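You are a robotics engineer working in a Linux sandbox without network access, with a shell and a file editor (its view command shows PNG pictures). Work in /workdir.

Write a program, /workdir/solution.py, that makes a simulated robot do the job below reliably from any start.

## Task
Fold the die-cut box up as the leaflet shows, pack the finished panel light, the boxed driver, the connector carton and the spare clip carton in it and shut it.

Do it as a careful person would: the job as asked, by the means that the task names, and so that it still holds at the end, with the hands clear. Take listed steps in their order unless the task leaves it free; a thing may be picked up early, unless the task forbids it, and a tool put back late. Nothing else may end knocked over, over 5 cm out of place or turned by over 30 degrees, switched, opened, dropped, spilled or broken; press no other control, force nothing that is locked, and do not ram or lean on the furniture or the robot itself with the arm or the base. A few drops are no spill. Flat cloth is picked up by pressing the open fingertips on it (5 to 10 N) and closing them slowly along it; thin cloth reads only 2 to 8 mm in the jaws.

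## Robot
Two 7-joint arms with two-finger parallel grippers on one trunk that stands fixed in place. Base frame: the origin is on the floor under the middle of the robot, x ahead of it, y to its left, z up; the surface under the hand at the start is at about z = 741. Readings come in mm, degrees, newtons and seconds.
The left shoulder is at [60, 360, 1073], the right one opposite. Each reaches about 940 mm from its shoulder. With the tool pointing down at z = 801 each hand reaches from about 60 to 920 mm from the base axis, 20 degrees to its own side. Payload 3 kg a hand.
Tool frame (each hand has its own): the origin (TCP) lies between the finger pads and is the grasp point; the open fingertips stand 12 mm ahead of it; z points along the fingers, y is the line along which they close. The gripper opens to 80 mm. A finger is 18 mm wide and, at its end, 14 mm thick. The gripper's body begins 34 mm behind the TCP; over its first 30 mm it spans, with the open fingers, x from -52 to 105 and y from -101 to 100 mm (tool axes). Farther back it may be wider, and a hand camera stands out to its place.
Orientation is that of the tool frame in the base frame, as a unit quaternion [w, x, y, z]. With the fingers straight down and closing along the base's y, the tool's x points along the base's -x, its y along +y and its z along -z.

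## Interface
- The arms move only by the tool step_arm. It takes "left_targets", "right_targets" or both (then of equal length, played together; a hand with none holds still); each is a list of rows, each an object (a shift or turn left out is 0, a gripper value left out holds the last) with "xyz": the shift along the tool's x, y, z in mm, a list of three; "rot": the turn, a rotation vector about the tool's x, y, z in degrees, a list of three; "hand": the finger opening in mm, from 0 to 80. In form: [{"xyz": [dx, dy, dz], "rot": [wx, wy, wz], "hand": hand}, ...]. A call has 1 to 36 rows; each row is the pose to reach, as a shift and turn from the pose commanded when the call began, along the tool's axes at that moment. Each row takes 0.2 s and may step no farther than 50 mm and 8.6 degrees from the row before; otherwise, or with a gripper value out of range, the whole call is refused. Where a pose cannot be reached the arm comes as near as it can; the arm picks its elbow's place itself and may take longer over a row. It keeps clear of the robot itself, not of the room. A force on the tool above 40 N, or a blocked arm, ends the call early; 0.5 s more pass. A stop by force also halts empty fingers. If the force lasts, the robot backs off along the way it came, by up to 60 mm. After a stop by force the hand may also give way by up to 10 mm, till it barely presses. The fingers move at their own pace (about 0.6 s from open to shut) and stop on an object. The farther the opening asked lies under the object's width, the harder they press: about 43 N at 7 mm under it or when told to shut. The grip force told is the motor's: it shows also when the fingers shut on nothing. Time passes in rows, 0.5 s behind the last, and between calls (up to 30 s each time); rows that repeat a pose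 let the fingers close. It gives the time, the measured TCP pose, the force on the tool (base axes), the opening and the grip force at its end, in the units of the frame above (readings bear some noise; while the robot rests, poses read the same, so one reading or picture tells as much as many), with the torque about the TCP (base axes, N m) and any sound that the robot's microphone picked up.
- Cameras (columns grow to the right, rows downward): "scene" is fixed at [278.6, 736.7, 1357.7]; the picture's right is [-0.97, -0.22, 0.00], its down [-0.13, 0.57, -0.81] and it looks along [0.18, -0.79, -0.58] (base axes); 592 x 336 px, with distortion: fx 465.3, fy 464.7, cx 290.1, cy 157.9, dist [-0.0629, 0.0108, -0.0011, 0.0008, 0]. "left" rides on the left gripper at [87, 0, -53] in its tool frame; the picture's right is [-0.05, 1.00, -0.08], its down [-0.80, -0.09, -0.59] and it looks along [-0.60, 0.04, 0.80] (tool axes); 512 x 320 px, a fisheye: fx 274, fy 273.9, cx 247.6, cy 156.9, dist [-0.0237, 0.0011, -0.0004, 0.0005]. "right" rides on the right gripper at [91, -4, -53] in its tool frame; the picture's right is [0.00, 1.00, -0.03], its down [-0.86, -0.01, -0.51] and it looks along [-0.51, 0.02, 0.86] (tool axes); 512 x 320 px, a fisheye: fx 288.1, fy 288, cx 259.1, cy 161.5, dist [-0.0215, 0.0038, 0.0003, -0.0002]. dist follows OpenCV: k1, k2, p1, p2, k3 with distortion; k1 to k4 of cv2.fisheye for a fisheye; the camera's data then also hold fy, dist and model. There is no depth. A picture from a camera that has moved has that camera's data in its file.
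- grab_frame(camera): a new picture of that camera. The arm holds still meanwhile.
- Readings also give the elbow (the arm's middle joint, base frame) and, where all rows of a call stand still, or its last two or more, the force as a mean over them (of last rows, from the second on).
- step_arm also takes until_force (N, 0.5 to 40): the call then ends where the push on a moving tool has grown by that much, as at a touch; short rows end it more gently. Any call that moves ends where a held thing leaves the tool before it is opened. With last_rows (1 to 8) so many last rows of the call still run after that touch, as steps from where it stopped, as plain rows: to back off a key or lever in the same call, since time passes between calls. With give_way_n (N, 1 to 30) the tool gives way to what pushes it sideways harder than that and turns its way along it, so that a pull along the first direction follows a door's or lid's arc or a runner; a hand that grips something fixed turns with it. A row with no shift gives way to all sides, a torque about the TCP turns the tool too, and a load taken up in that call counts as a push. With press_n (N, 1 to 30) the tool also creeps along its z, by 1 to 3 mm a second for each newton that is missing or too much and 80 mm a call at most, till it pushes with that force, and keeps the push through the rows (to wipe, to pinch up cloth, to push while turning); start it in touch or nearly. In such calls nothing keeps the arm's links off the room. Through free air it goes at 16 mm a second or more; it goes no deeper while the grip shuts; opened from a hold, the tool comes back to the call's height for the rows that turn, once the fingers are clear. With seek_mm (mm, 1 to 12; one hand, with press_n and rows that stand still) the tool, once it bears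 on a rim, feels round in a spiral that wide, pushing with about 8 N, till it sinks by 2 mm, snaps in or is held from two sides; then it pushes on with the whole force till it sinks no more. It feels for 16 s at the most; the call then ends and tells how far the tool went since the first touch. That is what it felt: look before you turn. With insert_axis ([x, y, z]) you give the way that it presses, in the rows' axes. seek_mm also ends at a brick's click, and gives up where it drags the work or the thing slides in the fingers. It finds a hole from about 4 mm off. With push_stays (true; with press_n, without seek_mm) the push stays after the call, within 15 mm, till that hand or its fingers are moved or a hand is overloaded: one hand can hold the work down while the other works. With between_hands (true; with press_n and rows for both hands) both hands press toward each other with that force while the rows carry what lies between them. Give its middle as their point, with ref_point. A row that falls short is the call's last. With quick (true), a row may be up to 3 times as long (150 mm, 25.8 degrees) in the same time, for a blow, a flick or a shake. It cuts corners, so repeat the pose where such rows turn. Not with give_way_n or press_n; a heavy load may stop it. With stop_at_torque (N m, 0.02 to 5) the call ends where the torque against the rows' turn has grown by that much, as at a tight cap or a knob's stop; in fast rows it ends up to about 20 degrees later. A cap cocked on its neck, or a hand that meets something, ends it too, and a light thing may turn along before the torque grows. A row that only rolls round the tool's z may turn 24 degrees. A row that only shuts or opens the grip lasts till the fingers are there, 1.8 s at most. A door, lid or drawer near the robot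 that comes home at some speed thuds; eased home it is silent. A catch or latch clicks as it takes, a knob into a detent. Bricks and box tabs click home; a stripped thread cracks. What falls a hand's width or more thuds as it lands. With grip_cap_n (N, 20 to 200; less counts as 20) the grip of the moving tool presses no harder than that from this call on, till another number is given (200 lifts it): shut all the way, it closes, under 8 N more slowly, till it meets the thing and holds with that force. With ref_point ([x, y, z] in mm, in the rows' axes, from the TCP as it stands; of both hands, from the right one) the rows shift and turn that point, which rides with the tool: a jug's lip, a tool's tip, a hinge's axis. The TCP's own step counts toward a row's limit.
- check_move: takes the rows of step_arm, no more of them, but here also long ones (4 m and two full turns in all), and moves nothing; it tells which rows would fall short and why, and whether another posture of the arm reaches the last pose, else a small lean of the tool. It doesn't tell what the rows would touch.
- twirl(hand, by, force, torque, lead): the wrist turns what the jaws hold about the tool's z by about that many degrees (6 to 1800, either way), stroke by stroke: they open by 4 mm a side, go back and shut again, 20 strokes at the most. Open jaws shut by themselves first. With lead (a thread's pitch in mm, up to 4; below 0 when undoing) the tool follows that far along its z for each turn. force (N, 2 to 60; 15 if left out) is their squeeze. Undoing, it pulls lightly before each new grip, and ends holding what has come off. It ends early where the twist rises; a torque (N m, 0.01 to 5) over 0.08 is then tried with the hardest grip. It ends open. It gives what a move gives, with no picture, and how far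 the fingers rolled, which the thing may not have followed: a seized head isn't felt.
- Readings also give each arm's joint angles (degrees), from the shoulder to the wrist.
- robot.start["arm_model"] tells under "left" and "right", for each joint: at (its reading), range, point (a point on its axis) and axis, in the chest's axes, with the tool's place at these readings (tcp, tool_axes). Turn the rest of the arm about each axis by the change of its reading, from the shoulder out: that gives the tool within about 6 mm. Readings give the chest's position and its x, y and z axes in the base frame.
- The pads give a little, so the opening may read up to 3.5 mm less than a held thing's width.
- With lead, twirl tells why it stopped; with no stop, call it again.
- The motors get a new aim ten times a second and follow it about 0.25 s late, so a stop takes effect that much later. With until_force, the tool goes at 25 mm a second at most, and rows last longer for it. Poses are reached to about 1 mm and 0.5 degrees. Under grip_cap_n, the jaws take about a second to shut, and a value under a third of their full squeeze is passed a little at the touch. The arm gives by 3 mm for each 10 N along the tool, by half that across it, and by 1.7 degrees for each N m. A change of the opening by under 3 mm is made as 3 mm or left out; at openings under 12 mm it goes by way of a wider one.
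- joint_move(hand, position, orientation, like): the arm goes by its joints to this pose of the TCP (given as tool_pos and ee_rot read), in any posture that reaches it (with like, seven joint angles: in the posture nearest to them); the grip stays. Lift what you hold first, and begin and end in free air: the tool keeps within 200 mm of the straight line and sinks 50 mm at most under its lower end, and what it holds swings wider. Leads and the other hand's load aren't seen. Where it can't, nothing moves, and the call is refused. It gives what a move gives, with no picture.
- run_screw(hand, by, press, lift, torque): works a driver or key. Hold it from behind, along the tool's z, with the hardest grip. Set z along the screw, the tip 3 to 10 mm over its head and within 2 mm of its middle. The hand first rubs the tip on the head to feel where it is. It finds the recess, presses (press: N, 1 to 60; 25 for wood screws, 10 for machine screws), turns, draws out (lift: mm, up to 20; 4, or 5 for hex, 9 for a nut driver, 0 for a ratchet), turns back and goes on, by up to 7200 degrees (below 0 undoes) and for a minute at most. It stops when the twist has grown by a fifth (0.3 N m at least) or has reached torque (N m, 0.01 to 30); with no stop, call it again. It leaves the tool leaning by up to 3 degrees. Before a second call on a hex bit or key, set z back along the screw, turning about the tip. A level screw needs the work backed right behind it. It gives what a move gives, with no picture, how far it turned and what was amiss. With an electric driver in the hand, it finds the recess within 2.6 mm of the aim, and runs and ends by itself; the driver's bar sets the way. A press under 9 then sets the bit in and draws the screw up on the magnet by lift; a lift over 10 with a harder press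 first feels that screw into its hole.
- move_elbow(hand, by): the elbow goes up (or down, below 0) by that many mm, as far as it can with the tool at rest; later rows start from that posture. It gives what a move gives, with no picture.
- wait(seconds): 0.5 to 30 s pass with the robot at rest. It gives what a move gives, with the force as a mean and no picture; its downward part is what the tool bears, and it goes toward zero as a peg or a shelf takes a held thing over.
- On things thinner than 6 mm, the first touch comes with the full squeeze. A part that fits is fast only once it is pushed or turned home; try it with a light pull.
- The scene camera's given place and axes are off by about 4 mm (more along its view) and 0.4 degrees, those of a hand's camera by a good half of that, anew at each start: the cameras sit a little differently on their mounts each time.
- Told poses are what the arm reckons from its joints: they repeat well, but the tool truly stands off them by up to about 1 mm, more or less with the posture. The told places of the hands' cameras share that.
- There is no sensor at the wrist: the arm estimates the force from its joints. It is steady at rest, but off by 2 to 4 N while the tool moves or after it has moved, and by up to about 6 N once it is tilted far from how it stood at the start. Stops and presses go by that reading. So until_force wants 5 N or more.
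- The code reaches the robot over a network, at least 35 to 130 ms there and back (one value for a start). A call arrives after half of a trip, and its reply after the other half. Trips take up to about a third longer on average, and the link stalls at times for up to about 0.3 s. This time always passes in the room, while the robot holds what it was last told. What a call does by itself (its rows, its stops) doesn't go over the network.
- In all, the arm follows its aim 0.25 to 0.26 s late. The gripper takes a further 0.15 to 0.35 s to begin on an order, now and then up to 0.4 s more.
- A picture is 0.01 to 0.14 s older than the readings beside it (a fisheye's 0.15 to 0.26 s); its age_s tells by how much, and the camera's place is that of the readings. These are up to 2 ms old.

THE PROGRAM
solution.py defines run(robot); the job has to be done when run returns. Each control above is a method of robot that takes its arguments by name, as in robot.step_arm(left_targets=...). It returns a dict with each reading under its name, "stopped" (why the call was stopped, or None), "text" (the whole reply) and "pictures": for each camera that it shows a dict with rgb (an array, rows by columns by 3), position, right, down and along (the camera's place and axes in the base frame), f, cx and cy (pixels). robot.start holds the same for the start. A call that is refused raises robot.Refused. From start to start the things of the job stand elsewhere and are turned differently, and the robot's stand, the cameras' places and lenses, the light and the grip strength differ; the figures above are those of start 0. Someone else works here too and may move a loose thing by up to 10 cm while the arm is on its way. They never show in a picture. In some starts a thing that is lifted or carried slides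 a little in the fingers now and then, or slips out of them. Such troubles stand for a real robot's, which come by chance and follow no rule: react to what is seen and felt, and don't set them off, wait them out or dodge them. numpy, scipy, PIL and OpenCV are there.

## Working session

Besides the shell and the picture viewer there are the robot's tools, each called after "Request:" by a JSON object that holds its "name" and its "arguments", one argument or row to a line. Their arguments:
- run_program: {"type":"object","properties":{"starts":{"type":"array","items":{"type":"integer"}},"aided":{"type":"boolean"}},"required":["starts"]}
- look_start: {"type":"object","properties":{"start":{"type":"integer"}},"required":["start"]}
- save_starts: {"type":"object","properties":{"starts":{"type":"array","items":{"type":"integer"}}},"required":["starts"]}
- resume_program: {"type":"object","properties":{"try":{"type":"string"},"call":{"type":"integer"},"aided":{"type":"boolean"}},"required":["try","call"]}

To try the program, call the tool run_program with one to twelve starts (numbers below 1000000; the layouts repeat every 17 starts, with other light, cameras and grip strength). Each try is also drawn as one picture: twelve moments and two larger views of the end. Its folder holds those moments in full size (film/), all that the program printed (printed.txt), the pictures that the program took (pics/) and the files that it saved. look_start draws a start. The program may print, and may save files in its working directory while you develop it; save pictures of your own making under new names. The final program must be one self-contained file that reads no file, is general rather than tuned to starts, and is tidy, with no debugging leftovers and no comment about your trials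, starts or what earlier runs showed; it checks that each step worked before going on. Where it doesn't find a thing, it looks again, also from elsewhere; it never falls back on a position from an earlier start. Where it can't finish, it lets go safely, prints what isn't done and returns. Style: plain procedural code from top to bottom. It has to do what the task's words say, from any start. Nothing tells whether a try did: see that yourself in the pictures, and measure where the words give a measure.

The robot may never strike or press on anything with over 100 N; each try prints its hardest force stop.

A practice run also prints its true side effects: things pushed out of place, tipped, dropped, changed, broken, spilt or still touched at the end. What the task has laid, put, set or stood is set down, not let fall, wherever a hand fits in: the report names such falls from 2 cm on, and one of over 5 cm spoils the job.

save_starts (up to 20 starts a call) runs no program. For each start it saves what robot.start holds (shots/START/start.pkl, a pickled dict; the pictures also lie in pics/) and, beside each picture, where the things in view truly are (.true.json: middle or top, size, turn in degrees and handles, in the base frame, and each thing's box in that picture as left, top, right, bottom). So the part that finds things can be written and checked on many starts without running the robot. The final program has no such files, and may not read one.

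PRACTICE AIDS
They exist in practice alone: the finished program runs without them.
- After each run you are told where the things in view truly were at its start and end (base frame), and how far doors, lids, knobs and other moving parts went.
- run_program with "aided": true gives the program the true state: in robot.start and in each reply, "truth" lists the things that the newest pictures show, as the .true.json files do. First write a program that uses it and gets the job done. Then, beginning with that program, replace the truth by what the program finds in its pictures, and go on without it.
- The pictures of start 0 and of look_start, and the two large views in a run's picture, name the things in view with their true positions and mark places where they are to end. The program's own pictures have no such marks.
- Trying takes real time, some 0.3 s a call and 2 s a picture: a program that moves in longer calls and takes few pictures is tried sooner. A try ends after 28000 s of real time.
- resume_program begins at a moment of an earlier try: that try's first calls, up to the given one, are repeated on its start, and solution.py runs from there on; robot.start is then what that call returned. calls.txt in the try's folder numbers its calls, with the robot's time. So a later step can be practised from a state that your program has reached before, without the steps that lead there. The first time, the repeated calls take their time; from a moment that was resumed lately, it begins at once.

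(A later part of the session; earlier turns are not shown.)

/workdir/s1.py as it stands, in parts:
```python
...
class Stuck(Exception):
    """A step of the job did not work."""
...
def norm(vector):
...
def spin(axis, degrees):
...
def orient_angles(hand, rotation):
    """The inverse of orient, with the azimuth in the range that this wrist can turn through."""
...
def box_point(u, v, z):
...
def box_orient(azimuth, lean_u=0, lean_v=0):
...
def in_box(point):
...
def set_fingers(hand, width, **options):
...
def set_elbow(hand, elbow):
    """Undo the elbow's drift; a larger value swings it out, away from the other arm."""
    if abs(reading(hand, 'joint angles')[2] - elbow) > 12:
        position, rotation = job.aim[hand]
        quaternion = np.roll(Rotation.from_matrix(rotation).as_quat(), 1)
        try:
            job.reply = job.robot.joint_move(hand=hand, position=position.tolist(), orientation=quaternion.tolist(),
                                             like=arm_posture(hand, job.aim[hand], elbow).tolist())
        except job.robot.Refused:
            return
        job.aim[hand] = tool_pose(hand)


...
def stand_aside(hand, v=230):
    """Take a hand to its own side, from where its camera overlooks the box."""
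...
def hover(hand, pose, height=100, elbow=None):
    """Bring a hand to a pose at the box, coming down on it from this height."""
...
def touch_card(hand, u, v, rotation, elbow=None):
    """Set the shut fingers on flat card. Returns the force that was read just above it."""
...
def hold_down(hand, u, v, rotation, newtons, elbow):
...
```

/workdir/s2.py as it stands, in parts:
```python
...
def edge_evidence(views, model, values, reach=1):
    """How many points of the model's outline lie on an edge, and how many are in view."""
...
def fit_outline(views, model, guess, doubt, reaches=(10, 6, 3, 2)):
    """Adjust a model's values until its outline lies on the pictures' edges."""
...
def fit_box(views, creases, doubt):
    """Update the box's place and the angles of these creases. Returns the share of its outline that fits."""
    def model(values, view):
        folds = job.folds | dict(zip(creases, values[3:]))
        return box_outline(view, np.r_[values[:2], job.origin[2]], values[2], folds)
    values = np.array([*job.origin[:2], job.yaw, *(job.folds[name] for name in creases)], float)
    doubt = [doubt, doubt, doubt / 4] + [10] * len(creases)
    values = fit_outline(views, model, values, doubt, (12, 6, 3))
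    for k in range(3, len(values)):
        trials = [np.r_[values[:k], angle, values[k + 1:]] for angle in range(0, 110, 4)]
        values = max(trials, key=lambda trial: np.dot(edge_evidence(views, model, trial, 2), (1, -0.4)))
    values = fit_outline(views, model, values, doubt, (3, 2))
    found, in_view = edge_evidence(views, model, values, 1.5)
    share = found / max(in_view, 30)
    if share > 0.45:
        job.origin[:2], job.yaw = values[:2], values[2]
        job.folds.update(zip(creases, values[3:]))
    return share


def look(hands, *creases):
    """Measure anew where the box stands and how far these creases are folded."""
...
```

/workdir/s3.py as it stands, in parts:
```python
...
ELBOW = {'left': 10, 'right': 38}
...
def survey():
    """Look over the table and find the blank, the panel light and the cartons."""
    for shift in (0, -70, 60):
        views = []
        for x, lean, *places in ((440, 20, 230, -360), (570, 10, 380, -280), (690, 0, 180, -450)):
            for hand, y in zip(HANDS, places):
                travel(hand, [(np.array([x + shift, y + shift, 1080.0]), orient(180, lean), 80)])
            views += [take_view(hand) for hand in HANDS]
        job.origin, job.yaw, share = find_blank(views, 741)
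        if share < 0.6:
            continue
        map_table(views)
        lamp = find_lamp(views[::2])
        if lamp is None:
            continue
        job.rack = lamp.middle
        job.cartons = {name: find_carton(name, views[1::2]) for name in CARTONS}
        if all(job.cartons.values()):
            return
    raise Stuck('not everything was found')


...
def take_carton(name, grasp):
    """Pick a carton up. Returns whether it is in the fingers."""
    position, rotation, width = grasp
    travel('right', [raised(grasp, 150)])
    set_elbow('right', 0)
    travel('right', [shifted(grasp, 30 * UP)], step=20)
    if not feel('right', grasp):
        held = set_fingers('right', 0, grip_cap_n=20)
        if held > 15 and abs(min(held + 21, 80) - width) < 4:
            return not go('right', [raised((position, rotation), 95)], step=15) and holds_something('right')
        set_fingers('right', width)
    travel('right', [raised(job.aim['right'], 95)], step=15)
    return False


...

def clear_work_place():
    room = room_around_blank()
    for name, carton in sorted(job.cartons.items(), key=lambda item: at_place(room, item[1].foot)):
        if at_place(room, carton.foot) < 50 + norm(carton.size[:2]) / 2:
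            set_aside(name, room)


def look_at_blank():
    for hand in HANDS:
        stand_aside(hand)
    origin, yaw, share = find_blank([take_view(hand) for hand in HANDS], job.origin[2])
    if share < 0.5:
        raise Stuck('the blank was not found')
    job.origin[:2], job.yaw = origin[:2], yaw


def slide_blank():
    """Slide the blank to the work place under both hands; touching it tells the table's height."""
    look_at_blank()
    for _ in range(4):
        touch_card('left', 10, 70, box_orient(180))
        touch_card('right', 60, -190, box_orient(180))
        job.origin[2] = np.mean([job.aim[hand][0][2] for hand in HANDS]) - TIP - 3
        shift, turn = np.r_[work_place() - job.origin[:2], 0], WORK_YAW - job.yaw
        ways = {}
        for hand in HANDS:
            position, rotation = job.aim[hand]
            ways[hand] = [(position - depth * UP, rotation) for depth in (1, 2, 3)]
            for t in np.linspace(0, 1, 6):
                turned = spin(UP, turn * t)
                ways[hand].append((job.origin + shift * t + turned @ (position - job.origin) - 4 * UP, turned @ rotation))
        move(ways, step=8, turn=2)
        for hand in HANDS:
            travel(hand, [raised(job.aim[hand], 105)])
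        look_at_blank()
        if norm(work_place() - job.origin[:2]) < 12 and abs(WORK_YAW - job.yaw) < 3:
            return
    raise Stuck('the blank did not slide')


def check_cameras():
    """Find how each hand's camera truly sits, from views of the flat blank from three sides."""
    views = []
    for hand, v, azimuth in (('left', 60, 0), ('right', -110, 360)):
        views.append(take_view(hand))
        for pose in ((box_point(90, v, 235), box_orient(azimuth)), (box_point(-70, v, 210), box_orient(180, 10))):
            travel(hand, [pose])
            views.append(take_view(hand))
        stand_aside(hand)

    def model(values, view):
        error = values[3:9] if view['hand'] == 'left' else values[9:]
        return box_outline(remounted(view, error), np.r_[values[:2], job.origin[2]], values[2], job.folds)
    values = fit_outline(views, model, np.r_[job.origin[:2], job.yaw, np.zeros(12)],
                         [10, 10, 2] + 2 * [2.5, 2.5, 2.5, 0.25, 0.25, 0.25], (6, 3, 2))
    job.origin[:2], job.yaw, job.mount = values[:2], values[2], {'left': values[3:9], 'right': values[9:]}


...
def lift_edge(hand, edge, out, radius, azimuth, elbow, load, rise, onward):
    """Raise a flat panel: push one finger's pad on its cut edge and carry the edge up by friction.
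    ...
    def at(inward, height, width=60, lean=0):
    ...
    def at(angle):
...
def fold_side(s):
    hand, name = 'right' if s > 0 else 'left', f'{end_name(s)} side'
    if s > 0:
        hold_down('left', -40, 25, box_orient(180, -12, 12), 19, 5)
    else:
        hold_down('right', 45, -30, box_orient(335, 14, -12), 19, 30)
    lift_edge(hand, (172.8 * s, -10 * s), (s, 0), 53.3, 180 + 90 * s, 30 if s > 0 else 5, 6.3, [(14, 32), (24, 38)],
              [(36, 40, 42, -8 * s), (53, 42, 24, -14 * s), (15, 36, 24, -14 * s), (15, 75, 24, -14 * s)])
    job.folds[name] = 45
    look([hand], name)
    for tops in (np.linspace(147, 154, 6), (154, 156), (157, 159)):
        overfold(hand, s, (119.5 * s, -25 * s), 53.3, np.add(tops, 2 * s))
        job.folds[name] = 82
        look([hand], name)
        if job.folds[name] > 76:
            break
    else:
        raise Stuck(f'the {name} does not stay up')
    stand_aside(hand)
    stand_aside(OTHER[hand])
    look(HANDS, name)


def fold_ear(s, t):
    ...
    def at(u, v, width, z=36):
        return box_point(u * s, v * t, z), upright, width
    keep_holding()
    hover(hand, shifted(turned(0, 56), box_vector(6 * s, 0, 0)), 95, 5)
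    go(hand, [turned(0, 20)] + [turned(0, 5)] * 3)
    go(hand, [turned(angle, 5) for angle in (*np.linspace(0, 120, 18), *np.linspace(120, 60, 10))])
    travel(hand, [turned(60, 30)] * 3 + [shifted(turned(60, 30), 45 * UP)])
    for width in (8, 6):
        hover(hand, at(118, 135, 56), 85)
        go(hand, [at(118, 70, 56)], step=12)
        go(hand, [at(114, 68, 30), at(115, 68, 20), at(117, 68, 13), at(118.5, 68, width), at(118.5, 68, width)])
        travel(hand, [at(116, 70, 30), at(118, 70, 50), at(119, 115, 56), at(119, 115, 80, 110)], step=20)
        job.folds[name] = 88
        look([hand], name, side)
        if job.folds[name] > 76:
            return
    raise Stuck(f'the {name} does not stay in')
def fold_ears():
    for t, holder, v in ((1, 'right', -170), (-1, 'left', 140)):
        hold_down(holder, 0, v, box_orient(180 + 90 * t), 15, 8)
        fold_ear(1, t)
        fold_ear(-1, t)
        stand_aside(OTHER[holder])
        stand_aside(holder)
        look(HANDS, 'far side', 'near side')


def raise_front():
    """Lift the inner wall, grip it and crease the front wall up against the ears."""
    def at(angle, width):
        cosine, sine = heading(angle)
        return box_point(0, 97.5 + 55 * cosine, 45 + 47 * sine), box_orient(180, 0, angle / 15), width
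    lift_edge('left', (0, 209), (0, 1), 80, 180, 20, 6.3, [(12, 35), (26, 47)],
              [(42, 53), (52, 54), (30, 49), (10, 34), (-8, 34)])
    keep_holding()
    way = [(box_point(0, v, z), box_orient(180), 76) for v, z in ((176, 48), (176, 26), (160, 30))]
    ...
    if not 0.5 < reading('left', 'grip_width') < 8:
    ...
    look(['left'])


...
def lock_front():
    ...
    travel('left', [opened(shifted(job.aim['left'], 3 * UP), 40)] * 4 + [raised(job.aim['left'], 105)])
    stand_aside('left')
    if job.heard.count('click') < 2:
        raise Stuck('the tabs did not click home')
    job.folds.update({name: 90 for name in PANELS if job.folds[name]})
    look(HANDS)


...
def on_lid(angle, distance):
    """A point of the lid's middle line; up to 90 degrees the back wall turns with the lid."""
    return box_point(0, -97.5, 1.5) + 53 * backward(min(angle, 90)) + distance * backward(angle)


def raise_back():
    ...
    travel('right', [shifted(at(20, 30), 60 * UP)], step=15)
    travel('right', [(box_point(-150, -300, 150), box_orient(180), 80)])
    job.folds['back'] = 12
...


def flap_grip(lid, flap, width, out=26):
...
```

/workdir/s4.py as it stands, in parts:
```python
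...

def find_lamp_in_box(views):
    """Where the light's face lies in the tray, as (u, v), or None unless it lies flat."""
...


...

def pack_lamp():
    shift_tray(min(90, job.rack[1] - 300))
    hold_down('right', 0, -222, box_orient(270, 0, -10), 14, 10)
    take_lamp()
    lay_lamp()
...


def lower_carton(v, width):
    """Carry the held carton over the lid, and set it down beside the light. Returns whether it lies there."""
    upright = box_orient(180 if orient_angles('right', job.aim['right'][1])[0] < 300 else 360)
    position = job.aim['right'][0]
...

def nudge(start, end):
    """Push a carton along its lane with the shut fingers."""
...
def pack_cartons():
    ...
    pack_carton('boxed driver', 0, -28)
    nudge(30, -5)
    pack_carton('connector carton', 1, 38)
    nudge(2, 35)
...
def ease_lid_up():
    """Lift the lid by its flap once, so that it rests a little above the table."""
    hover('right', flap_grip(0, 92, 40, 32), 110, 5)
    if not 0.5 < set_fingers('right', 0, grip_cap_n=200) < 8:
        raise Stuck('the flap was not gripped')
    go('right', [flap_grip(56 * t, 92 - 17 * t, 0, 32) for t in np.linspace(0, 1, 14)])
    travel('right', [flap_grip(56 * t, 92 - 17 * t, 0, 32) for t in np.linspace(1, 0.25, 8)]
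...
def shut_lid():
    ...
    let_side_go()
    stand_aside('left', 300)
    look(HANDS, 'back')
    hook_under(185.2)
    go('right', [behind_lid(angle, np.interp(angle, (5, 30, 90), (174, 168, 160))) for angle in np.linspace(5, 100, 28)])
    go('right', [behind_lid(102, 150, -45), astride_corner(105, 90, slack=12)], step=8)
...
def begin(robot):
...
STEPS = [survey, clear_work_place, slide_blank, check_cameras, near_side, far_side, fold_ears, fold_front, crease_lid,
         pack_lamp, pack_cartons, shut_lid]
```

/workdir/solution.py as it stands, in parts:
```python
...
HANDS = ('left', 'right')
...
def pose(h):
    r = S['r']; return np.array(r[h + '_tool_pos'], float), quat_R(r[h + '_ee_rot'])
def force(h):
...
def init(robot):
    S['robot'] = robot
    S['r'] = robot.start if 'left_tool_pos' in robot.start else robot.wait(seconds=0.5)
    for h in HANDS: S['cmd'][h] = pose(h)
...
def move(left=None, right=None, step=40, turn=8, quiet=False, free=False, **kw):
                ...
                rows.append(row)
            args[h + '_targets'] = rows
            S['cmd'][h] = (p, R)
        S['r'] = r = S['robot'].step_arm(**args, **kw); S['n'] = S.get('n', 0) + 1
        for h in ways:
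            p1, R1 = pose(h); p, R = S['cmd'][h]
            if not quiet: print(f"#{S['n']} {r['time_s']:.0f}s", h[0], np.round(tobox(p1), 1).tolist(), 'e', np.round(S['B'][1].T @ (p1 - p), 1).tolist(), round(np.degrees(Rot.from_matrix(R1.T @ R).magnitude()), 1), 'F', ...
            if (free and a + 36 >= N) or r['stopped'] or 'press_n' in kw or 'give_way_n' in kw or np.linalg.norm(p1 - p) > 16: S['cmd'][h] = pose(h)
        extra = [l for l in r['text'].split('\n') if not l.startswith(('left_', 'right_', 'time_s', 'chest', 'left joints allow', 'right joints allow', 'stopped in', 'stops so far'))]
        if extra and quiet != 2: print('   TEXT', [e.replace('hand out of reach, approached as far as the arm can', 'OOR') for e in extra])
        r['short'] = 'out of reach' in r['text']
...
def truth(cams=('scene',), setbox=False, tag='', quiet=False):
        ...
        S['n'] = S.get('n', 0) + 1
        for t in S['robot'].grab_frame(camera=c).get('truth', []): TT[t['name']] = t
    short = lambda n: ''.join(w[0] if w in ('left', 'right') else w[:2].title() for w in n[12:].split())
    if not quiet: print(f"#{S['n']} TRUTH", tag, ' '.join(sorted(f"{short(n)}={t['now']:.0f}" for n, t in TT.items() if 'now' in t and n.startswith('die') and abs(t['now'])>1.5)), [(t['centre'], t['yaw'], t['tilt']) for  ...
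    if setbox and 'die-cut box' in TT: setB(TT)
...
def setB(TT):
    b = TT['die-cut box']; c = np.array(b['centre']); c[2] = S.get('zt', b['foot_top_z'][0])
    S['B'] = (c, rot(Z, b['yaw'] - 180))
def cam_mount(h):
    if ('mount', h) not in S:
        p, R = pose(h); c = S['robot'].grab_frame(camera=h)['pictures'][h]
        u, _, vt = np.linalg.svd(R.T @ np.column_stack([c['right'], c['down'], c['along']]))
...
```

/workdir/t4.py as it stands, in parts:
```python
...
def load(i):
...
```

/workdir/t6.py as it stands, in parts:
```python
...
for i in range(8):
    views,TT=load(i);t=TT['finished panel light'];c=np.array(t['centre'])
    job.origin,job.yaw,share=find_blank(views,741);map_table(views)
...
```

```bash
cd /workdir && python3 - <<'EOF'
s=open('s3.py').read()
def rep(a,b,s):
    assert a in s,a
    return s.replace(a,b)
s=rep('''    if s > 0:
        hold_down('left', -40, 25, box_orient(180, -12, 12), 19, 5)
    else:
        hold_down('right', 45, -30, box_orient(335, 14, -12), 19, 30)
    lift_edge(hand, (172.8 * s, -10 * s), (s, 0), 53.3, 180 + 90 * s, 30 if s > 0 else 5, 6.3,''','''    hold_down(OTHER[hand], -45 * s, 25 * s, box_orient(270 - 90 * s, -14 * s, 12 * s), 19, ELBOW[OTHER[hand]])
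    lift_edge(hand, (172.8 * s, -10 * s), (s, 0), 53.3, 180 + 90 * s, ELBOW[hand], 6.3,''',s)
s=rep('''    stand_aside('left')
    stand_aside('right', 400)
    look(HANDS, name)''','''    for each in (hand, holder):
        stand_aside(each, 400 if each == 'right' else 200)
    look(HANDS, name)''',s)
s=rep("box_point(-150, -300, 150)","box_point(-90, -300, 150)",s)
open('s3.py','w').write(s)
s=open('s4.py').read()
s=rep("""    hold_down('right', 0, -222, box_orient(270, 0, -10), 14, 10)
""","""    pinch_flap()
""",s)
s=rep("""            stand_aside('left')
            stand_aside('right')
            return""","""            stand_aside('left', 300)
            set_fingers('right', 40)
            stand_aside('right')
            return""",s)
s=rep('''def pack_lamp():''','''def pinch_flap():
    hover('right', flap_grip(0, 92, 40, 32), 110, 5)
    if not 0.5 < set_fingers('right', 0, grip_cap_n=200) < 8:
        raise Stuck('the flap was not gripped')


def pack_lamp():''',s)
s=rep('''above the table."""
    hover('right', flap_grip(0, 92, 40, 32), 110, 5)
    if not 0.5 < set_fingers('right', 0, grip_cap_n=200) < 8:
        raise Stuck('the flap was not gripped')
''','''above the table."""
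    pinch_flap()
''',s)
s=rep("box_orient(180 if orient_angles('right', job.aim['right'][1])[0] < 300 else 360)","box_orient(180)",s)
s=rep("0, -28)\n    nudge(30, -5)","0, -24)\n    nudge(33, -5)",s)
open('s4.py','w').write(s)
EOF
cat > dev.py <<'EOF'


# ================================================================ practice only
import pickle, traceback, zlib, base64, sys, time
DEV = SimpleNamespace(n=0, truth={}, states={}, looks=[], views=[], override=True, t0=time.time())
np.set_printoptions(suppress=True, precision=1, legacy='1.25')
def log(*a):
    with open('log.txt', 'a') as f: f.write(' '.join(map(str, a)) + '\n')
def num(v, d=0):
    return ' '.join(f'{x:.{d}f}' for x in np.ravel(v))
class Proxy:
    def __init__(self, robot):
        self.r, self.Refused, self.start = robot, robot.Refused, robot.start
        if 'left_tool_pos' not in self.start: self.start = self.wait(seconds=0.5)
    def __getattr__(self, name):
        def call(**kw):
            DEV.n += 1
            try: r = getattr(self.r, name)(**kw)
            except self.Refused as e:
                log(f' #{DEV.n} REFUSED {name}', str(e)[:150]); raise
            if name == 'grab_frame':
                DEV.truth.update({t['name']: t for t in r.get('truth', [])}); DEV.rgb = r['pictures'][kw['camera']]['rgb']
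            elif name != 'wait':
                DEV.truth = {}
            if name in ('step_arm', 'joint_move') and hasattr(job, 'origin'):
                f = sys._getframe(1)
                while f.f_code.co_name in ('move', 'go', 'travel', 'feel', 'set_fingers'): f = f.f_back
                Q = spin(UP, job.yaw)
                for h in HANDS:
                    if h + '_targets' in kw or kw.get('hand') == h:
                        p = np.array(r[h + '_tool_pos'])
                        st = '' if not r['stopped'] else 'touch' if 'changed by' in r['stopped'] else 'STOP ' + r['stopped'][8:100]
                        log(f" #{DEV.n} {f.f_code.co_name[:9]} {h[0]} [{num(in_box(p), 1)}] e[{num((p - job.aim[h][0]) @ Q)}] F[{num(np.array(r[h + '_ft_force']) @ Q)}] w{r[h + '_grip_width']:.1f}/{r[h + '_grasp_force']:.1f}",
                            f"o[{num(np.array(r[OTHER[h] + '_ft_force']) @ Q)}]", st, '|', num(r[h + '_joint angles']))
                extra = [l for l in r['text'].split('\n') if not l.startswith(('left_', 'right_', 'time_s', 'chest', 'left joints allow', 'right joints allow', 'stopped in', 'stops so far'))]
                if extra and name == 'step_arm': log(f' #{DEV.n} TEXT', ' / '.join(extra).replace('hand out of reach, approached as far as the arm can', 'OOR')[:200])
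            return r
        return call
def state():
    return pickle.dumps({k: v for k, v in vars(job).items() if k not in ('robot', 'reply')})
def true_box():
    T = DEV.truth
    if 'die-cut box' not in T: return None
    pts = [((0, 0), T['die-cut box']['centre'][:2])]
    back = T.get('die-cut box back wall', {}).get('now', 99)
    for n, p in (('front wall', (0, 97.5)), ('back wall', (0, -97.5)), ('left side', (119.5, 0)), ('right side', (-119.5, 0)), ('lid', (0, -150.5)), ('lid flap', (0, -335.7))):
        if 'die-cut box ' + n in T and ('lid' not in n or abs(back) < 3): pts.append((p, T['die-cut box ' + n]['pivot'][:2]))
    a, b = (np.array(x) @ [1, 1j] for x in zip(*pts))
    yaw = (T['die-cut box']['yaw']) % 360 - 180
    r = np.sum((b - b.mean()) * np.conj(a - a.mean())) + 3000 * np.exp(1j * np.radians(yaw)); r /= abs(r)
    c = b.mean() - r * a.mean()
    return np.array([c.real, c.imag, T['die-cut box']['foot_top_z'][0]]), np.degrees(np.angle(r))
TRUE_NAME = {n: 'die-cut box ' + {'front': 'front wall', 'ledge': 'wall top', 'inner': 'inner wall', 'back': 'back wall', 'flap': 'lid flap'}.get(n, n.replace('far', 'left').replace('near', 'right').replace('wing', 'lid wing')) for n in PANELS}
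def report(tag, creases=()):
    t = true_box()
    now = {n: DEV.truth[m]['now'] for n, m in TRUE_NAME.items() if m in DEV.truth}
    short = lambda n: ''.join(w[0] for w in n.split()) if ' ' in n else n[:3]
    txt = ' '.join(f"{short(n)}={now.get(n, np.nan):.0f}" + (f"({job.folds[n]:.0f})" if n in creases else '') for n in PANELS if n in creases or abs(now.get(n, 0)) > 1.5)
    err, over = '', ''
    if t:
        e = np.r_[(job.origin - t[0]) @ spin(UP, job.yaw), job.yaw - t[1]]; err = f'err[{num(e, 1)}]'
        if DEV.override and hasattr(DEV, 'cal') and (norm(e[:2]) > 3 or abs(e[3]) > 1.2):
            job.origin[:2], job.yaw, over = t[0][:2], t[1], 'OVERRIDE'
    for n in creases:
        if DEV.override and n in now and abs(now[n] - job.folds[n]) > 5: job.folds[n], over = now[n], over + ' OVERANGLE'
    log(f'LOOK #{DEV.n} {tag} [{num(job.origin)} {job.yaw:.1f}]', err, txt, over)
def things(tag):
    for n, t in DEV.truth.items():
        if n in CARTONS or 'light' in n: log(f'  {tag} {n[:9]} [{num(in_box(np.array(t["centre"])))}] yaw {t["yaw"] - job.yaw:.0f} tilt {t["tilt"]}')
def keep(kind, args, before):
    DEV.looks.append(dict(kind=kind, n=DEV.n, args=args, state=zlib.compress(before), truth=dict(DEV.truth), views=DEV.views)); DEV.views = []
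def wrap(name, after=None, mark=False):
    inner = globals()[name]
    def outer(*a, **k):
        before = state(); out = None
        if mark:
            DEV.states[DEV.n] = zlib.compress(before); log(f'== #{DEV.n} {name}', *[x for x in a if np.isscalar(x)], f"t={job.reply['time_s']:.0f} real={time.time() - DEV.t0:.0f}")
        try:
            out = inner(*a, **k); return out
        finally:
            if after: after(a, out, before)
    globals()[name] = outer
def after_view(a, v, before):
    DEV.views.append(dict(v, rgb=cv2.imencode('.png', DEV.rgb)[1], free=cv2.imencode('.png', v['free'].astype(np.uint8))[1], truth=dict(DEV.truth)))
def after_look(a, out, before):
    keep('look', a, before); report(''.join(h[0] for h in a[0]) + f' {getattr(DEV, "share", 0):.2f}', a[1:])
def after_carton(a, c, before):
    keep('carton', a[:1], before); t = {k: t for v in DEV.looks[-1]['views'] for k, t in v['truth'].items()}
    DEV.seen = dict(getattr(DEV, 'seen', {}), **t); t = DEV.seen.get(a[0])
    log('FIND', a[0][:9], c and f'[{num(c.foot[:2])}] {c.yaw:.0f} h{c.size[2]} s{c.share:.2f}', c and t and f"err[{num(c.foot[:2] - t['centre'][:2], 1)} {(c.yaw - t['yaw'] + 90) % 180 - 90:.0f}]")
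def after_lamp(a, c, before):
    t = {k: t for v in DEV.views for k, t in v['truth'].items()}; DEV.seen = t; t = t.get('finished panel light'); keep('lamp', (), before)
    log('FIND lamp', c and num(c.middle), c and t and f"err[{num(c.middle - t['centre'], 1)} {c.yaw - t['yaw']:.1f}]")
def after_cal(a, out, before):
    keep('cal', (), before); report('cal'); DEV.cal = 1; log('  mount', num(job.mount['left'], 2), '/', num(job.mount['right'], 2))
def after_in_box(a, out, before):
    log('FIND lamp in box', out); things('true')
wrap('take_view', after_view); wrap('look', after_look); wrap('find_carton', after_carton); wrap('find_lamp', after_lamp)
wrap('fit_box', lambda a, out, before: setattr(DEV, 'share', out or 0)); wrap('check_cameras', after_cal); wrap('find_lamp_in_box', after_in_box)
wrap('look_at_blank', lambda a, out, before: (keep('blank', (), before), report('blank')))
for _n in '''survey set_aside slide_blank check_cameras fold_side fold_ears fold_ear fold_front roll_front lock_front shift_tray fold_wing raise_back fold_flap
pack_lamp take_lamp lay_lamp pack_cartons pack_carton shut_lid hook_under'''.split():
    if _n in globals(): wrap(_n, mark=True)
def run(robot):
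    DEV.n = FIRST_CALL
    proxy = Proxy(robot)
    try:
        if STATE:
            vars(job).update(pickle.loads(zlib.decompress(base64.b64decode(STATE))), robot=proxy, reply=proxy.start); DEV.cal = 1
        else: begin(proxy)
        exec(SCRIPT, globals())
        log('DONE')
    except Exception as e:
        log('FAIL', repr(e), ' < '.join(f'{f.name}:{f.lineno}' for f in traceback.extract_tb(e.__traceback__)[::-1] if f.name not in ('outer', 'run', '<module>')))
    pickle.dump((DEV.states, DEV.looks), open('dev.pkl', 'wb'))
    DEV.override = False
    for c in ('scene', 'left', 'right'): proxy.grab_frame(camera=c)
    report('end'); things('end')
EOF
cat > B.py <<'EOF'
#!/usr/bin/env python3
# B.py 'script' [run_dir call]
import sys,pickle,base64
src=''.join(open(f'/workdir/s{k}.py').read() for k in (1,2,3,4))+open('/workdir/dev.py').read()
state,first=None,0
if len(sys.argv)>2:
    first=int(sys.argv[3]);state=base64.b64encode(pickle.load(open(f'/workdir/runs/{sys.argv[2]}/dev.pkl','rb'))[0][first])
src+=f'SCRIPT = {sys.argv[1]!r}\nSTATE = {state!r}\nFIRST_CALL = {first}\n'
compile(src,'solution.py','exec');open('/workdir/solution.py','w').write(src)
EOF
chmod +x B.py; ./B.py 'for step in STEPS: step()'; python3 -c "exec(open('solution.py').read())"; python3 -m pyflakes solution.py 2>&1 | head; df -h /workdir | tail -1
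```

```text
python3.13: No module named pyflakes
/dev/vda        252G  2.0G   80G   3% /
```

Request:
{"name": "run_program", "arguments": {
  "starts": [0],
  "aided": true
}}

```text
start 0: the program ran to its end; ended at 458 s after 226 calls; force stops 1, the hardest at 48 N; side effects: pz box lid is still touched; pz box right front ear is still touched; picture: runs/069_start0/film.png
truly, at the start (base frame, mm): die-cut box middle [552.0, 45.0, 743.0], turned 166.0 degrees; finished panel light middle [522.0, 340.0, 830.0], turned -4.0 degrees; die-cut box inside top [551.0, 43.0, 744.0], turned 166.0 degrees; boxed driver middle [542.0, -375.0, 752.0], turned 158.0 degrees; connector carton middle [326.0, -329.0, 751.0], turned 51.0 degrees; spare clip carton middle [408.0, -363.0, 751.0], turned -94.0 degrees; spring clip middle [594.0, 330.0, 829.0], turned to -0.0 degrees (shut 0.0, open 140.0); die-cut box front wall middle [581.0, 166.0, 743.0], turned to -0.0 degrees (shut 90.0, open 0.0); die-cut box wall top middle [588.0, 195.0, 743.0], turned to -0.0 degrees (shut 90.0, open 0.0); die-cut box lid flap middle [468.0, -303.0, 743.0], turned to 0.0 degrees (shut 90.0, open 0.0); die-cut box left front ear middle [723.0, 131.0, 743.0], turned to 0.0 degrees (shut 90.0, open 0.0); die-cut box inner wall middle [595.0, 223.0, 743.0], turned to -0.0 degrees (shut 90.0, open 0.0); die-cut box lid middle [495.0, -192.0, 743.0], turned to 0.0 degrees (shut 90.0, open 0.0); die-cut box left side middle [694.0, 11.0, 743.0], turned to 0.0 degrees (shut 90.0, open 0.0); die-cut box right lid wing middle [362.0, -163.0, 743.0], turned to 0.0 degrees (shut 90.0, open 0.0); spring clip middle [449.0, 339.0, 829.0], turned to -0.0 degrees (shut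 0.0, open 140.0)
truly, at the end (base frame, mm): die-cut box middle [445.0, -4.0, 743.0], turned 170.0 degrees; finished panel light middle [522.0, 340.0, 830.0], turned -4.0 degrees; die-cut box inside top [445.0, -5.0, 744.0], turned 170.0 degrees; boxed driver middle [596.0, -442.0, 752.0], turned 158.0 degrees; connector carton middle [374.0, -489.0, 751.0], turned 51.0 degrees; die-cut box right front ear middle [373.0, 121.0, 768.0], turned to 57.8 degrees (shut 90.0, open 0.0); die-cut box back wall middle [423.0, -126.0, 743.0], turned to -0.0 degrees (shut 90.0, open 0.0); die-cut box lid middle [402.0, -243.0, 743.0], turned to 0.0 degrees (shut 90.0, open 0.0); die-cut box front wall middle [467.0, 119.0, 743.0], turned to 0.0 degrees (shut 90.0, open 0.0); die-cut box wall top middle [473.0, 148.0, 743.0], turned to 0.4 degrees (shut 90.0, open 0.0); die-cut box inner wall middle [478.0, 177.0, 743.0], turned to -0.0 degrees (shut 90.0, open 0.0); die-cut box left back ear middle [548.0, -147.0, 769.0], turned to -5.9 degrees (shut 90.0, open 0.0); die-cut box right back ear middle [303.0, -103.0, 769.0], turned to -7.9 degrees (shut 90.0, open 0.0); die-cut box right side middle [329.0, 17.0, 769.0], turned to 92.3 degrees (shut 90.0, open 0.0); die-cut box left lid wing middle [535.0, -271.0, 743.0], turned to 0.1 degrees (shut 90.0, open 0.0); die-cut box right lid wing middle [268.0, -222.0, 743.0], turned to 0.1 degrees (shut 90.0, open 0.0)
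truly, parts that move: spring clip turns from 0 (shut) to 140 (open) degrees: -0 at the start, -0 to -0 on the way, -0 at the end; die-cut box front wall turns from 90 (shut) to 0 (open) degrees: -0 at the start, -0 to 0.1 on the way, 0 at the end; die-cut box wall top turns from 90 (shut) to 0 (open) degrees: -0 at the start, -0 to 0.4 on the way, 0.4 at the end; die-cut box lid flap turns from 90 (shut) to 0 (open) degrees: 0 at the start, 0 to 0 on the way, 0 at the end; die-cut box left front ear turns from 90 (shut) to 0 (open) degrees: 0 at the start, -20.9 to 172 on the way, 92.7 at the end; die-cut box inner wall turns from 90 (shut) to 0 (open) degrees: -0 at the start, -0 to -0 on the way, -0 at the end; die-cut box lid turns from 90 (shut) to 0 (open) degrees: 0 at the start, 0 to 0 on the way, 0 at the end; die-cut box left side turns from 90 (shut) to 0 (open) degrees: 0 at the start, 0 to 144.4 on the way, 81.4 at the end
```

```bash
cd /workdir && cat > L.sh <<'EOF'
#!/bin/bash
# L.sh run_glob : summary ; L.sh run_glob from to [cols] : calls
for d in runs/$1*; do echo "--- $d"
if [ -z "$2" ]; then grep -E "^[A-Z=]|^  |STOP|TEXT|REFUSED" $d/log.txt | sed -e 's/ |.*//' | cut -c1-150
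else awk -v a=$2 -v b=$3 'match($0,/#[0-9]+/){n=substr($0,RSTART+1,RLENGTH-1)+0} n>=a&&n<=b' $d/log.txt | { if [ -z "$4" ]; then sed -e 's/ |.*//'; else cat; fi; } | sed -e 's/-0\([] ]\)/0\1/g' | cut -c1-170; fi; done
EOF
./L.sh 069
```

```text
--- runs/069_start0
FIND lamp 528 341 826 err[6.4 0.6 -4.2 1.0]
FIND boxed dri [545 -376] 158 h22 s1.09 err[2.5 -1.1 0]
FIND connector [328 -329] 51 h20 s1.10 err[1.9 -0.4 0]
FIND spare cli [410 -364] 86 h20 s1.10 err[1.9 -1.1 0]
== #18 set_aside connector carton t=16 real=26
FIND connector [328 -329] 51 h20 s1.10 err[2.2 0.2 0]
== #31 set_aside spare clip carton t=53 real=59
FIND spare cli [411 -364] 86 h20 s0.98 err[2.6 -0.5 0]
== #44 set_aside boxed driver t=82 real=88
FIND boxed dri [547 -375] 158 h22 s1.09 err[5.0 -0.4 0]
LOOK #64 blank [553 45 737 -13.7] err[0.9 -0.0 -4.2 -0.1]  
LOOK #83 blank [459 1 741 -11.3] err[1.1 0.7 -0.2 0.1]  
LOOK #102 blank [448 -4 741 -10.0] err[1.1 0.2 -0.3 -0.1]  
== #120 fold_side -1 t=223 real=243
LOOK #134 l 0.50 [450 -4 741 -10.2] err[-0.1 -1.4 -0.3 -0.1] ns=41(42) 
LOOK #145 l 0.84 [451 -0 741 -11.0] err[-0.2 2.5 -0.3 -0.6] ns=84(84) nfe=-8 nbe=-8 
LOOK #157 lr 0.91 [447 -2 741 -10.3] err[-0.7 -0.5 -0.3 0.1] ns=nan(104) 
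== #157 fold_side 1 t=310 real=365
LOOK #177 r 0.60 [449 -2 741 -11.1] err[2.3 2.1 -0.3 -0.1] fs=39(44) ns=83 nfe=-8 nbe=-8 
LOOK #188 r 0.82 [447 -4 741 -11.1] err[-0.6 0.5 -0.3 0.0] fs=83(83) ffe=-6 fbe=-6 ns=83 nfe=-8 nbe=-8 
LOOK #199 lr 0.81 [448 -4 741 -10.8] err[1.2 0.0 -0.3 0.3] fs=nan(82) ffe=-6 fbe=-6 
== #203 fold_ear 1 1 t=413 real=502
LOOK #215 l 0.78 [448 -5 741 -11.3] err[0.7 -1.0 -0.3 -0.2] fs=81(81) ffe=93(91) fbe=-6 nbe=-8 
== #215 fold_ear -1 1 t=438 real=545
 #223 hover l [-114.9 135.0 53.2] e[3 0 17] F[-1 2 2] w56.3/0.0 o[-1 1 1] STOP in row 2 (left hand): the force on the tool passed its limit at 48 N (t
FAIL Stuck('the left hand met something') travel:145 < hover:237 < fold_ear:982 < fold_ears:997
LOOK #226 end [448 -5 741 -11.3] err[3.2 -0.9 -0.3 -1.1] fbe=-6 ns=92 nfe=58 nbe=-8 
  end finished  [4 353 89] yaw 7 tilt 92
  end boxed dri [231 -399 11] yaw 169 tilt 0
  end connector [22 -489 10] yaw 62 tilt 0
  end spare cli [141 -471 10] yaw -82 tilt 0
```

```bash
cd /workdir && cat > E.py <<'EOF'
def ed(f,*pairs):
    s=open('/workdir/'+f).read()
    for a,b in zip(pairs[::2],pairs[1::2]):
        assert s.count(a)==1,(s.count(a),a)
        s=s.replace(a,b)
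    open('/workdir/'+f,'w').write(s)
def cut(f,a,b,new):
    s=open('/workdir/'+f).read();i=s.index(a);j=s.index(b,i+1) if b else len(s)
    open('/workdir/'+f,'w').write(s[:i]+new+s[j:])
EOF
python3 - <<'EOF'
from E import *
ed('s3.py',"at(118, 135, 56)","at(118, 146, 56)",
"""    stand_aside(OTHER[hand])
    look(HANDS, name)""","""    stand_aside(OTHER[hand])
    look(HANDS)""","look(HANDS, 'far side', 'near side')","look(HANDS)",
"""else 200)
    look(HANDS, name)""","""else 200)
    look(HANDS)""",
'''    """Slide the blank to the work place under both hands; touching it tells the table's height."""''','''    """Slide the blank to the work place under both hands."""''',
'''def clear_work_place():
''','''def clear_work_place():
    stand_aside('right')
    touch_card('left', 10, 20, box_orient(180))
    job.origin[2] = job.aim['left'][0][2] - TIP - 3
    stand_aside('left')
''')
ed('s2.py',"""        values = max(trials, key=lambda trial: np.dot(edge_evidence(views, model, trial, 2), (1, -0.4)))""",
"""        scores = [np.dot(edge_evidence(views, model, trial, 2), (1, -0.4)) - abs(trial[k] - guess[k]) / 10
                  for trial in trials]
        values = trials[np.argmax(scores)]""",
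"    values = np.array([*job.origin[:2], job.yaw, *(job.folds[name] for name in creases)], float)","    guess = [*job.origin[:2], job.yaw, *(job.folds[name] for name in creases)]",
"fit_outline(views, model, values, doubt, (12, 6, 3))","fit_outline(views, model, guess, doubt, (12, 6, 3))")
ed('dev.py',"def run(robot):","def rest(first='survey', last=None):\n    names = [s.__name__ for s in STEPS]\n    for n in names[names.index(first):names.index(last) + 1 if last else None]: globals()[n]()\ndef run(robot):")
EOF
./B.py "fold_ear(-1,1);stand_aside('left');stand_aside('right');look(HANDS);hold_down('left',0,140,box_orient(90),15,8);fold_ear(1,-1);fold_ear(-1,-1);stand_aside('right');stand_aside('left');look(HANDS);rest('fold_front')" 069_start0 215; ./L.sh 069 120 134; ./L.sh 069 163 177; sed -n 215,216p runs/069_start0/calls.txt
```

```text
--- runs/069_start0
 #120 stand_asi r [30.8 -229.8 234.9] e[1 0 0] F[-1 -1 -3] w80.1/0.1 o[-1 2 0] 
== #120 fold_side -1 t=223 real=243
 #121 hover r [45.7 -24.1 100.4] e[1 1 0] F[0 -2 -2] w0.6/0.1 o[-2 0 1] 
 #122 set_elbow r [45.6 -24.2 100.6] e[0 0 0] F[-3 0 -3] w0.6/0.0 o[0 2 0] 
 #123 hover r [45.5 -23.9 28.9] e[0 1 0] F[-3 0 -1] w0.6/0.1 o[-1 1 -1] 
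 #124 touch_car r [45.0 -24.7 19.0] e[0 0 10] F[-2 1 1] w0.6/0.1 o[-1 1 -1] touch
 #125 hold_down r [45.0 -24.6 16.8] e[0 0 -2] F[-3 -5 18] w0.8/0.5 o[0 1 -1] 
 #126 hover l [-150.8 9.9 90.1] e[1 0 0] F[-2 1 1] w59.9/0.1 o[-2 -5 18] 
 #127 hover l [-151.3 9.4 25.9] e[0 -1 0] F[0 1 1] w59.9/0.1 o[-2 -4 18] 
 #128 lift_edge l [-151.7 9.4 12.2] e[0 -1 0] F[0 0 1] w59.9/0.1 o[-2 -4 18] 
 #129 lift_edge l [-143.2 8.8 11.6] e[-3 -1 -1] F[-5 0 2] w60.5/1.9 o[-2 -4 18] 
 #130 lift_edge l [-142.0 9.6 11.3] e[-6 0 -1] F[-11 2 4] w61.0/4.8 o[-1 -3 17] 
 #131 lift_edge l [-119.9 9.5 51.2] e[-5 0 0] F[-11 2 4] w61.0/4.7 o[2 -2 16] 
 #132 lift_edge l [-143.6 12.9 84.9] e[0 -1 0] F[0 -1 0] w23.8/0.0 o[2 -2 16] 
LOOK #134 l 0.50 [450 -4 741 -10.2] err[-0.1 -1.4 -0.3 -0.1] ns=41(42) 
--- runs/069_start0
 #163 set_elbow r [149.0 -9.6 89.5] e[0 0 0] F[-2 2 -2] w59.9/0.2 o[-6 4 21] 
 #164 hover r [149.3 -10.2 22.0] e[0 0 0] F[0 1 0] w59.9/0.1 o[-5 3 21] 
 #165 lift_edge r [149.3 -9.6 14.2] e[0 0 5] F[0 0 -1] w59.9/0.1 o[-5 4 21] touch
 #166 lift_edge r [144.1 -11.5 14.4] e[6 -2 1] F[13 0 -2] w61.3/6.2 o[-6 4 21] 
 #167 lift_edge r [143.1 -12.5 14.5] e[6 -3 1] F[14 0 -2] w61.3/6.4 o[-7 4 21] 
 #168 lift_edge r [115.9 -10.4 51.2] e[0 0 -1] F[0 1 -2] w59.9/0.1 o[-6 2 20] 
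 #169 lift_edge r [149.9 -10.4 15.2] e[0 0 0] F[-1 0 -2] w59.9/0.1 o[-5 2 20] 
 #170 lift_edge r [142.0 -10.6 14.5] e[4 -1 1] F[8 1 -4] w60.8/4.0 o[-6 2 20] 
 #171 lift_edge r [141.0 -10.7 15.9] e[7 -1 2] F[14 2 -2] w61.6/7.4 o[-6 2 20] 
 #172 lift_edge r [139.2 -11.5 15.8] e[7 -1 2] F[15 0 -1] w61.6/7.6 o[-8 3 20] 
 #173 lift_edge r [138.7 -11.7 16.4] e[8 -2 3] F[18 1 0] w61.9/8.8 o[-8 3 20] 
 #174 lift_edge r [111.6 -11.4 51.8] e[2 -1 0] F[4 -2 -1] w60.2/2.3 o[-8 3 20] 
 #175 lift_edge r [137.2 -14.0 87.6] e[0 -1 0] F[-1 1 -2] w23.8/0.1 o[-7 3 19] 
LOOK #177 r 0.60 [449 -2 741 -11.1] err[2.3 2.1 -0.3 -0.1] fs=39(44) ns=83 nfe=-8 nbe=-8 
215 437.8 s grab_frame
216 442.1 s step_arm
```

Request:
{"name": "resume_program", "arguments": {
  "try": "069_start0",
  "call": 215,
  "aided": true
}}

```text
start 0: the program ran to its end; ended at 633 s after 105 calls; force stops 3, the hardest at 44 N; side effects: pz box inner is still touched; picture: runs/070_start0/film.png
truly, at the start (base frame, mm): die-cut box middle [552.0, 45.0, 743.0], turned 166.0 degrees; finished panel light middle [522.0, 340.0, 830.0], turned -4.0 degrees; die-cut box inside top [551.0, 43.0, 744.0], turned 166.0 degrees; boxed driver middle [542.0, -375.0, 752.0], turned 158.0 degrees; connector carton middle [326.0, -329.0, 751.0], turned 51.0 degrees; spare clip carton middle [408.0, -363.0, 751.0], turned -94.0 degrees; spring clip middle [594.0, 330.0, 829.0], turned to -0.0 degrees (shut 0.0, open 140.0); die-cut box front wall middle [581.0, 166.0, 743.0], turned to -0.0 degrees (shut 90.0, open 0.0); die-cut box wall top middle [588.0, 195.0, 743.0], turned to -0.0 degrees (shut 90.0, open 0.0); die-cut box lid flap middle [468.0, -303.0, 743.0], turned to 0.0 degrees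 (shut 90.0, open 0.0); die-cut box left front ear middle [723.0, 131.0, 743.0], turned to 0.0 degrees (shut 90.0, open 0.0); die-cut box inner wall middle [595.0, 223.0, 743.0], turned to -0.0 degrees (shut 90.0, open 0.0); die-cut box lid middle [495.0, -192.0, 743.0], turned to 0.0 degrees (shut 90.0, open 0.0); die-cut box left side middle [694.0, 11.0, 743.0], turned to 0.0 degrees (shut 90.0, open 0.0); die-cut box right lid wing middle [362.0, -163.0, 743.0], turned to 0.0 degrees (shut 90.0, open 0.0); spring clip middle [449.0, 339.0, 829.0], turned to -0.0 degrees (shut 0.0, open 140.0)
truly, at the end (base frame, mm): die-cut box middle [452.0, -32.0, 743.0], turned 169.0 degrees; finished panel light middle [522.0, 340.0, 830.0], turned -4.0 degrees; die-cut box inside top [452.0, -34.0, 744.0], turned 169.0 degrees; die-cut box inner wall middle [476.0, 92.0, 775.0], turned to 11.0 degrees (shut 90.0, open 0.0); die-cut box front wall middle [476.0, 89.0, 748.0], turned to 10.2 degrees (shut 90.0, open 0.0); die-cut box wall top middle [480.0, 113.0, 755.0], turned to 116.7 degrees (shut 90.0, open 0.0); die-cut box right front ear middle [375.0, 79.0, 775.0], turned to 89.9 degrees (shut 90.0, open 0.0); die-cut box left front ear middle [567.0, 41.0, 776.0], turned to 91.6 degrees (shut 90.0, open 0.0); die-cut box right side middle [329.0, -8.0, 769.0], turned to 76.3 degrees (shut 90.0, open 0.0); die-cut box back wall middle [428.0, -154.0, 743.0], turned to -0.0 degrees (shut 90.0, open 0.0); die-cut box right back ear middle [337.0, -113.0, 775.0], turned to 77.0 degrees (shut 90.0, open 0.0); die-cut box left side middle [577.0, -56.0, 768.0], turned to 74.2 degrees (shut 90.0, open 0.0); die-cut box left back ear middle [530.0, -149.0, 776.0], turned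 to 78.3 degrees (shut 90.0, open 0.0); die-cut box lid middle [406.0, -271.0, 743.0], turned to 0.0 degrees (shut 90.0, open 0.0); die-cut box right lid wing middle [272.0, -249.0, 743.0], turned to 0.1 degrees (shut 90.0, open 0.0); spring clip middle [449.0, 339.0, 829.0], turned to -0.0 degrees (shut 0.0, open 140.0)
truly, parts that move: spring clip turns from 0 (shut) to 140 (open) degrees: -0 at the start, -0 to -0 on the way, -0 at the end; die-cut box front wall turns from 90 (shut) to 0 (open) degrees: -0 at the start, -0 to 55.2 on the way, 10.2 at the end; die-cut box wall top turns from 90 (shut) to 0 (open) degrees: -0 at the start, -0 to 127.5 on the way, 116.7 at the end; die-cut box lid flap turns from 90 (shut) to 0 (open) degrees: 0 at the start, 0 to 0 on the way, 0 at the end; die-cut box left front ear turns from 90 (shut) to 0 (open) degrees: 0 at the start, -20.9 to 172 on the way, 91.6 at the end; die-cut box inner wall turns from 90 (shut) to 0 (open) degrees: -0 at the start, -0 to 16.8 on the way, 11 at the end; die-cut box lid turns from 90 (shut) to 0 (open) degrees: 0 at the start, 0 to 0.2 on the way, 0 at the end; die-cut box left side turns from 90 (shut) to 0 (open) degrees: 0 at the start, 0 to 144.4 on the way, 74.2 at the end
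```

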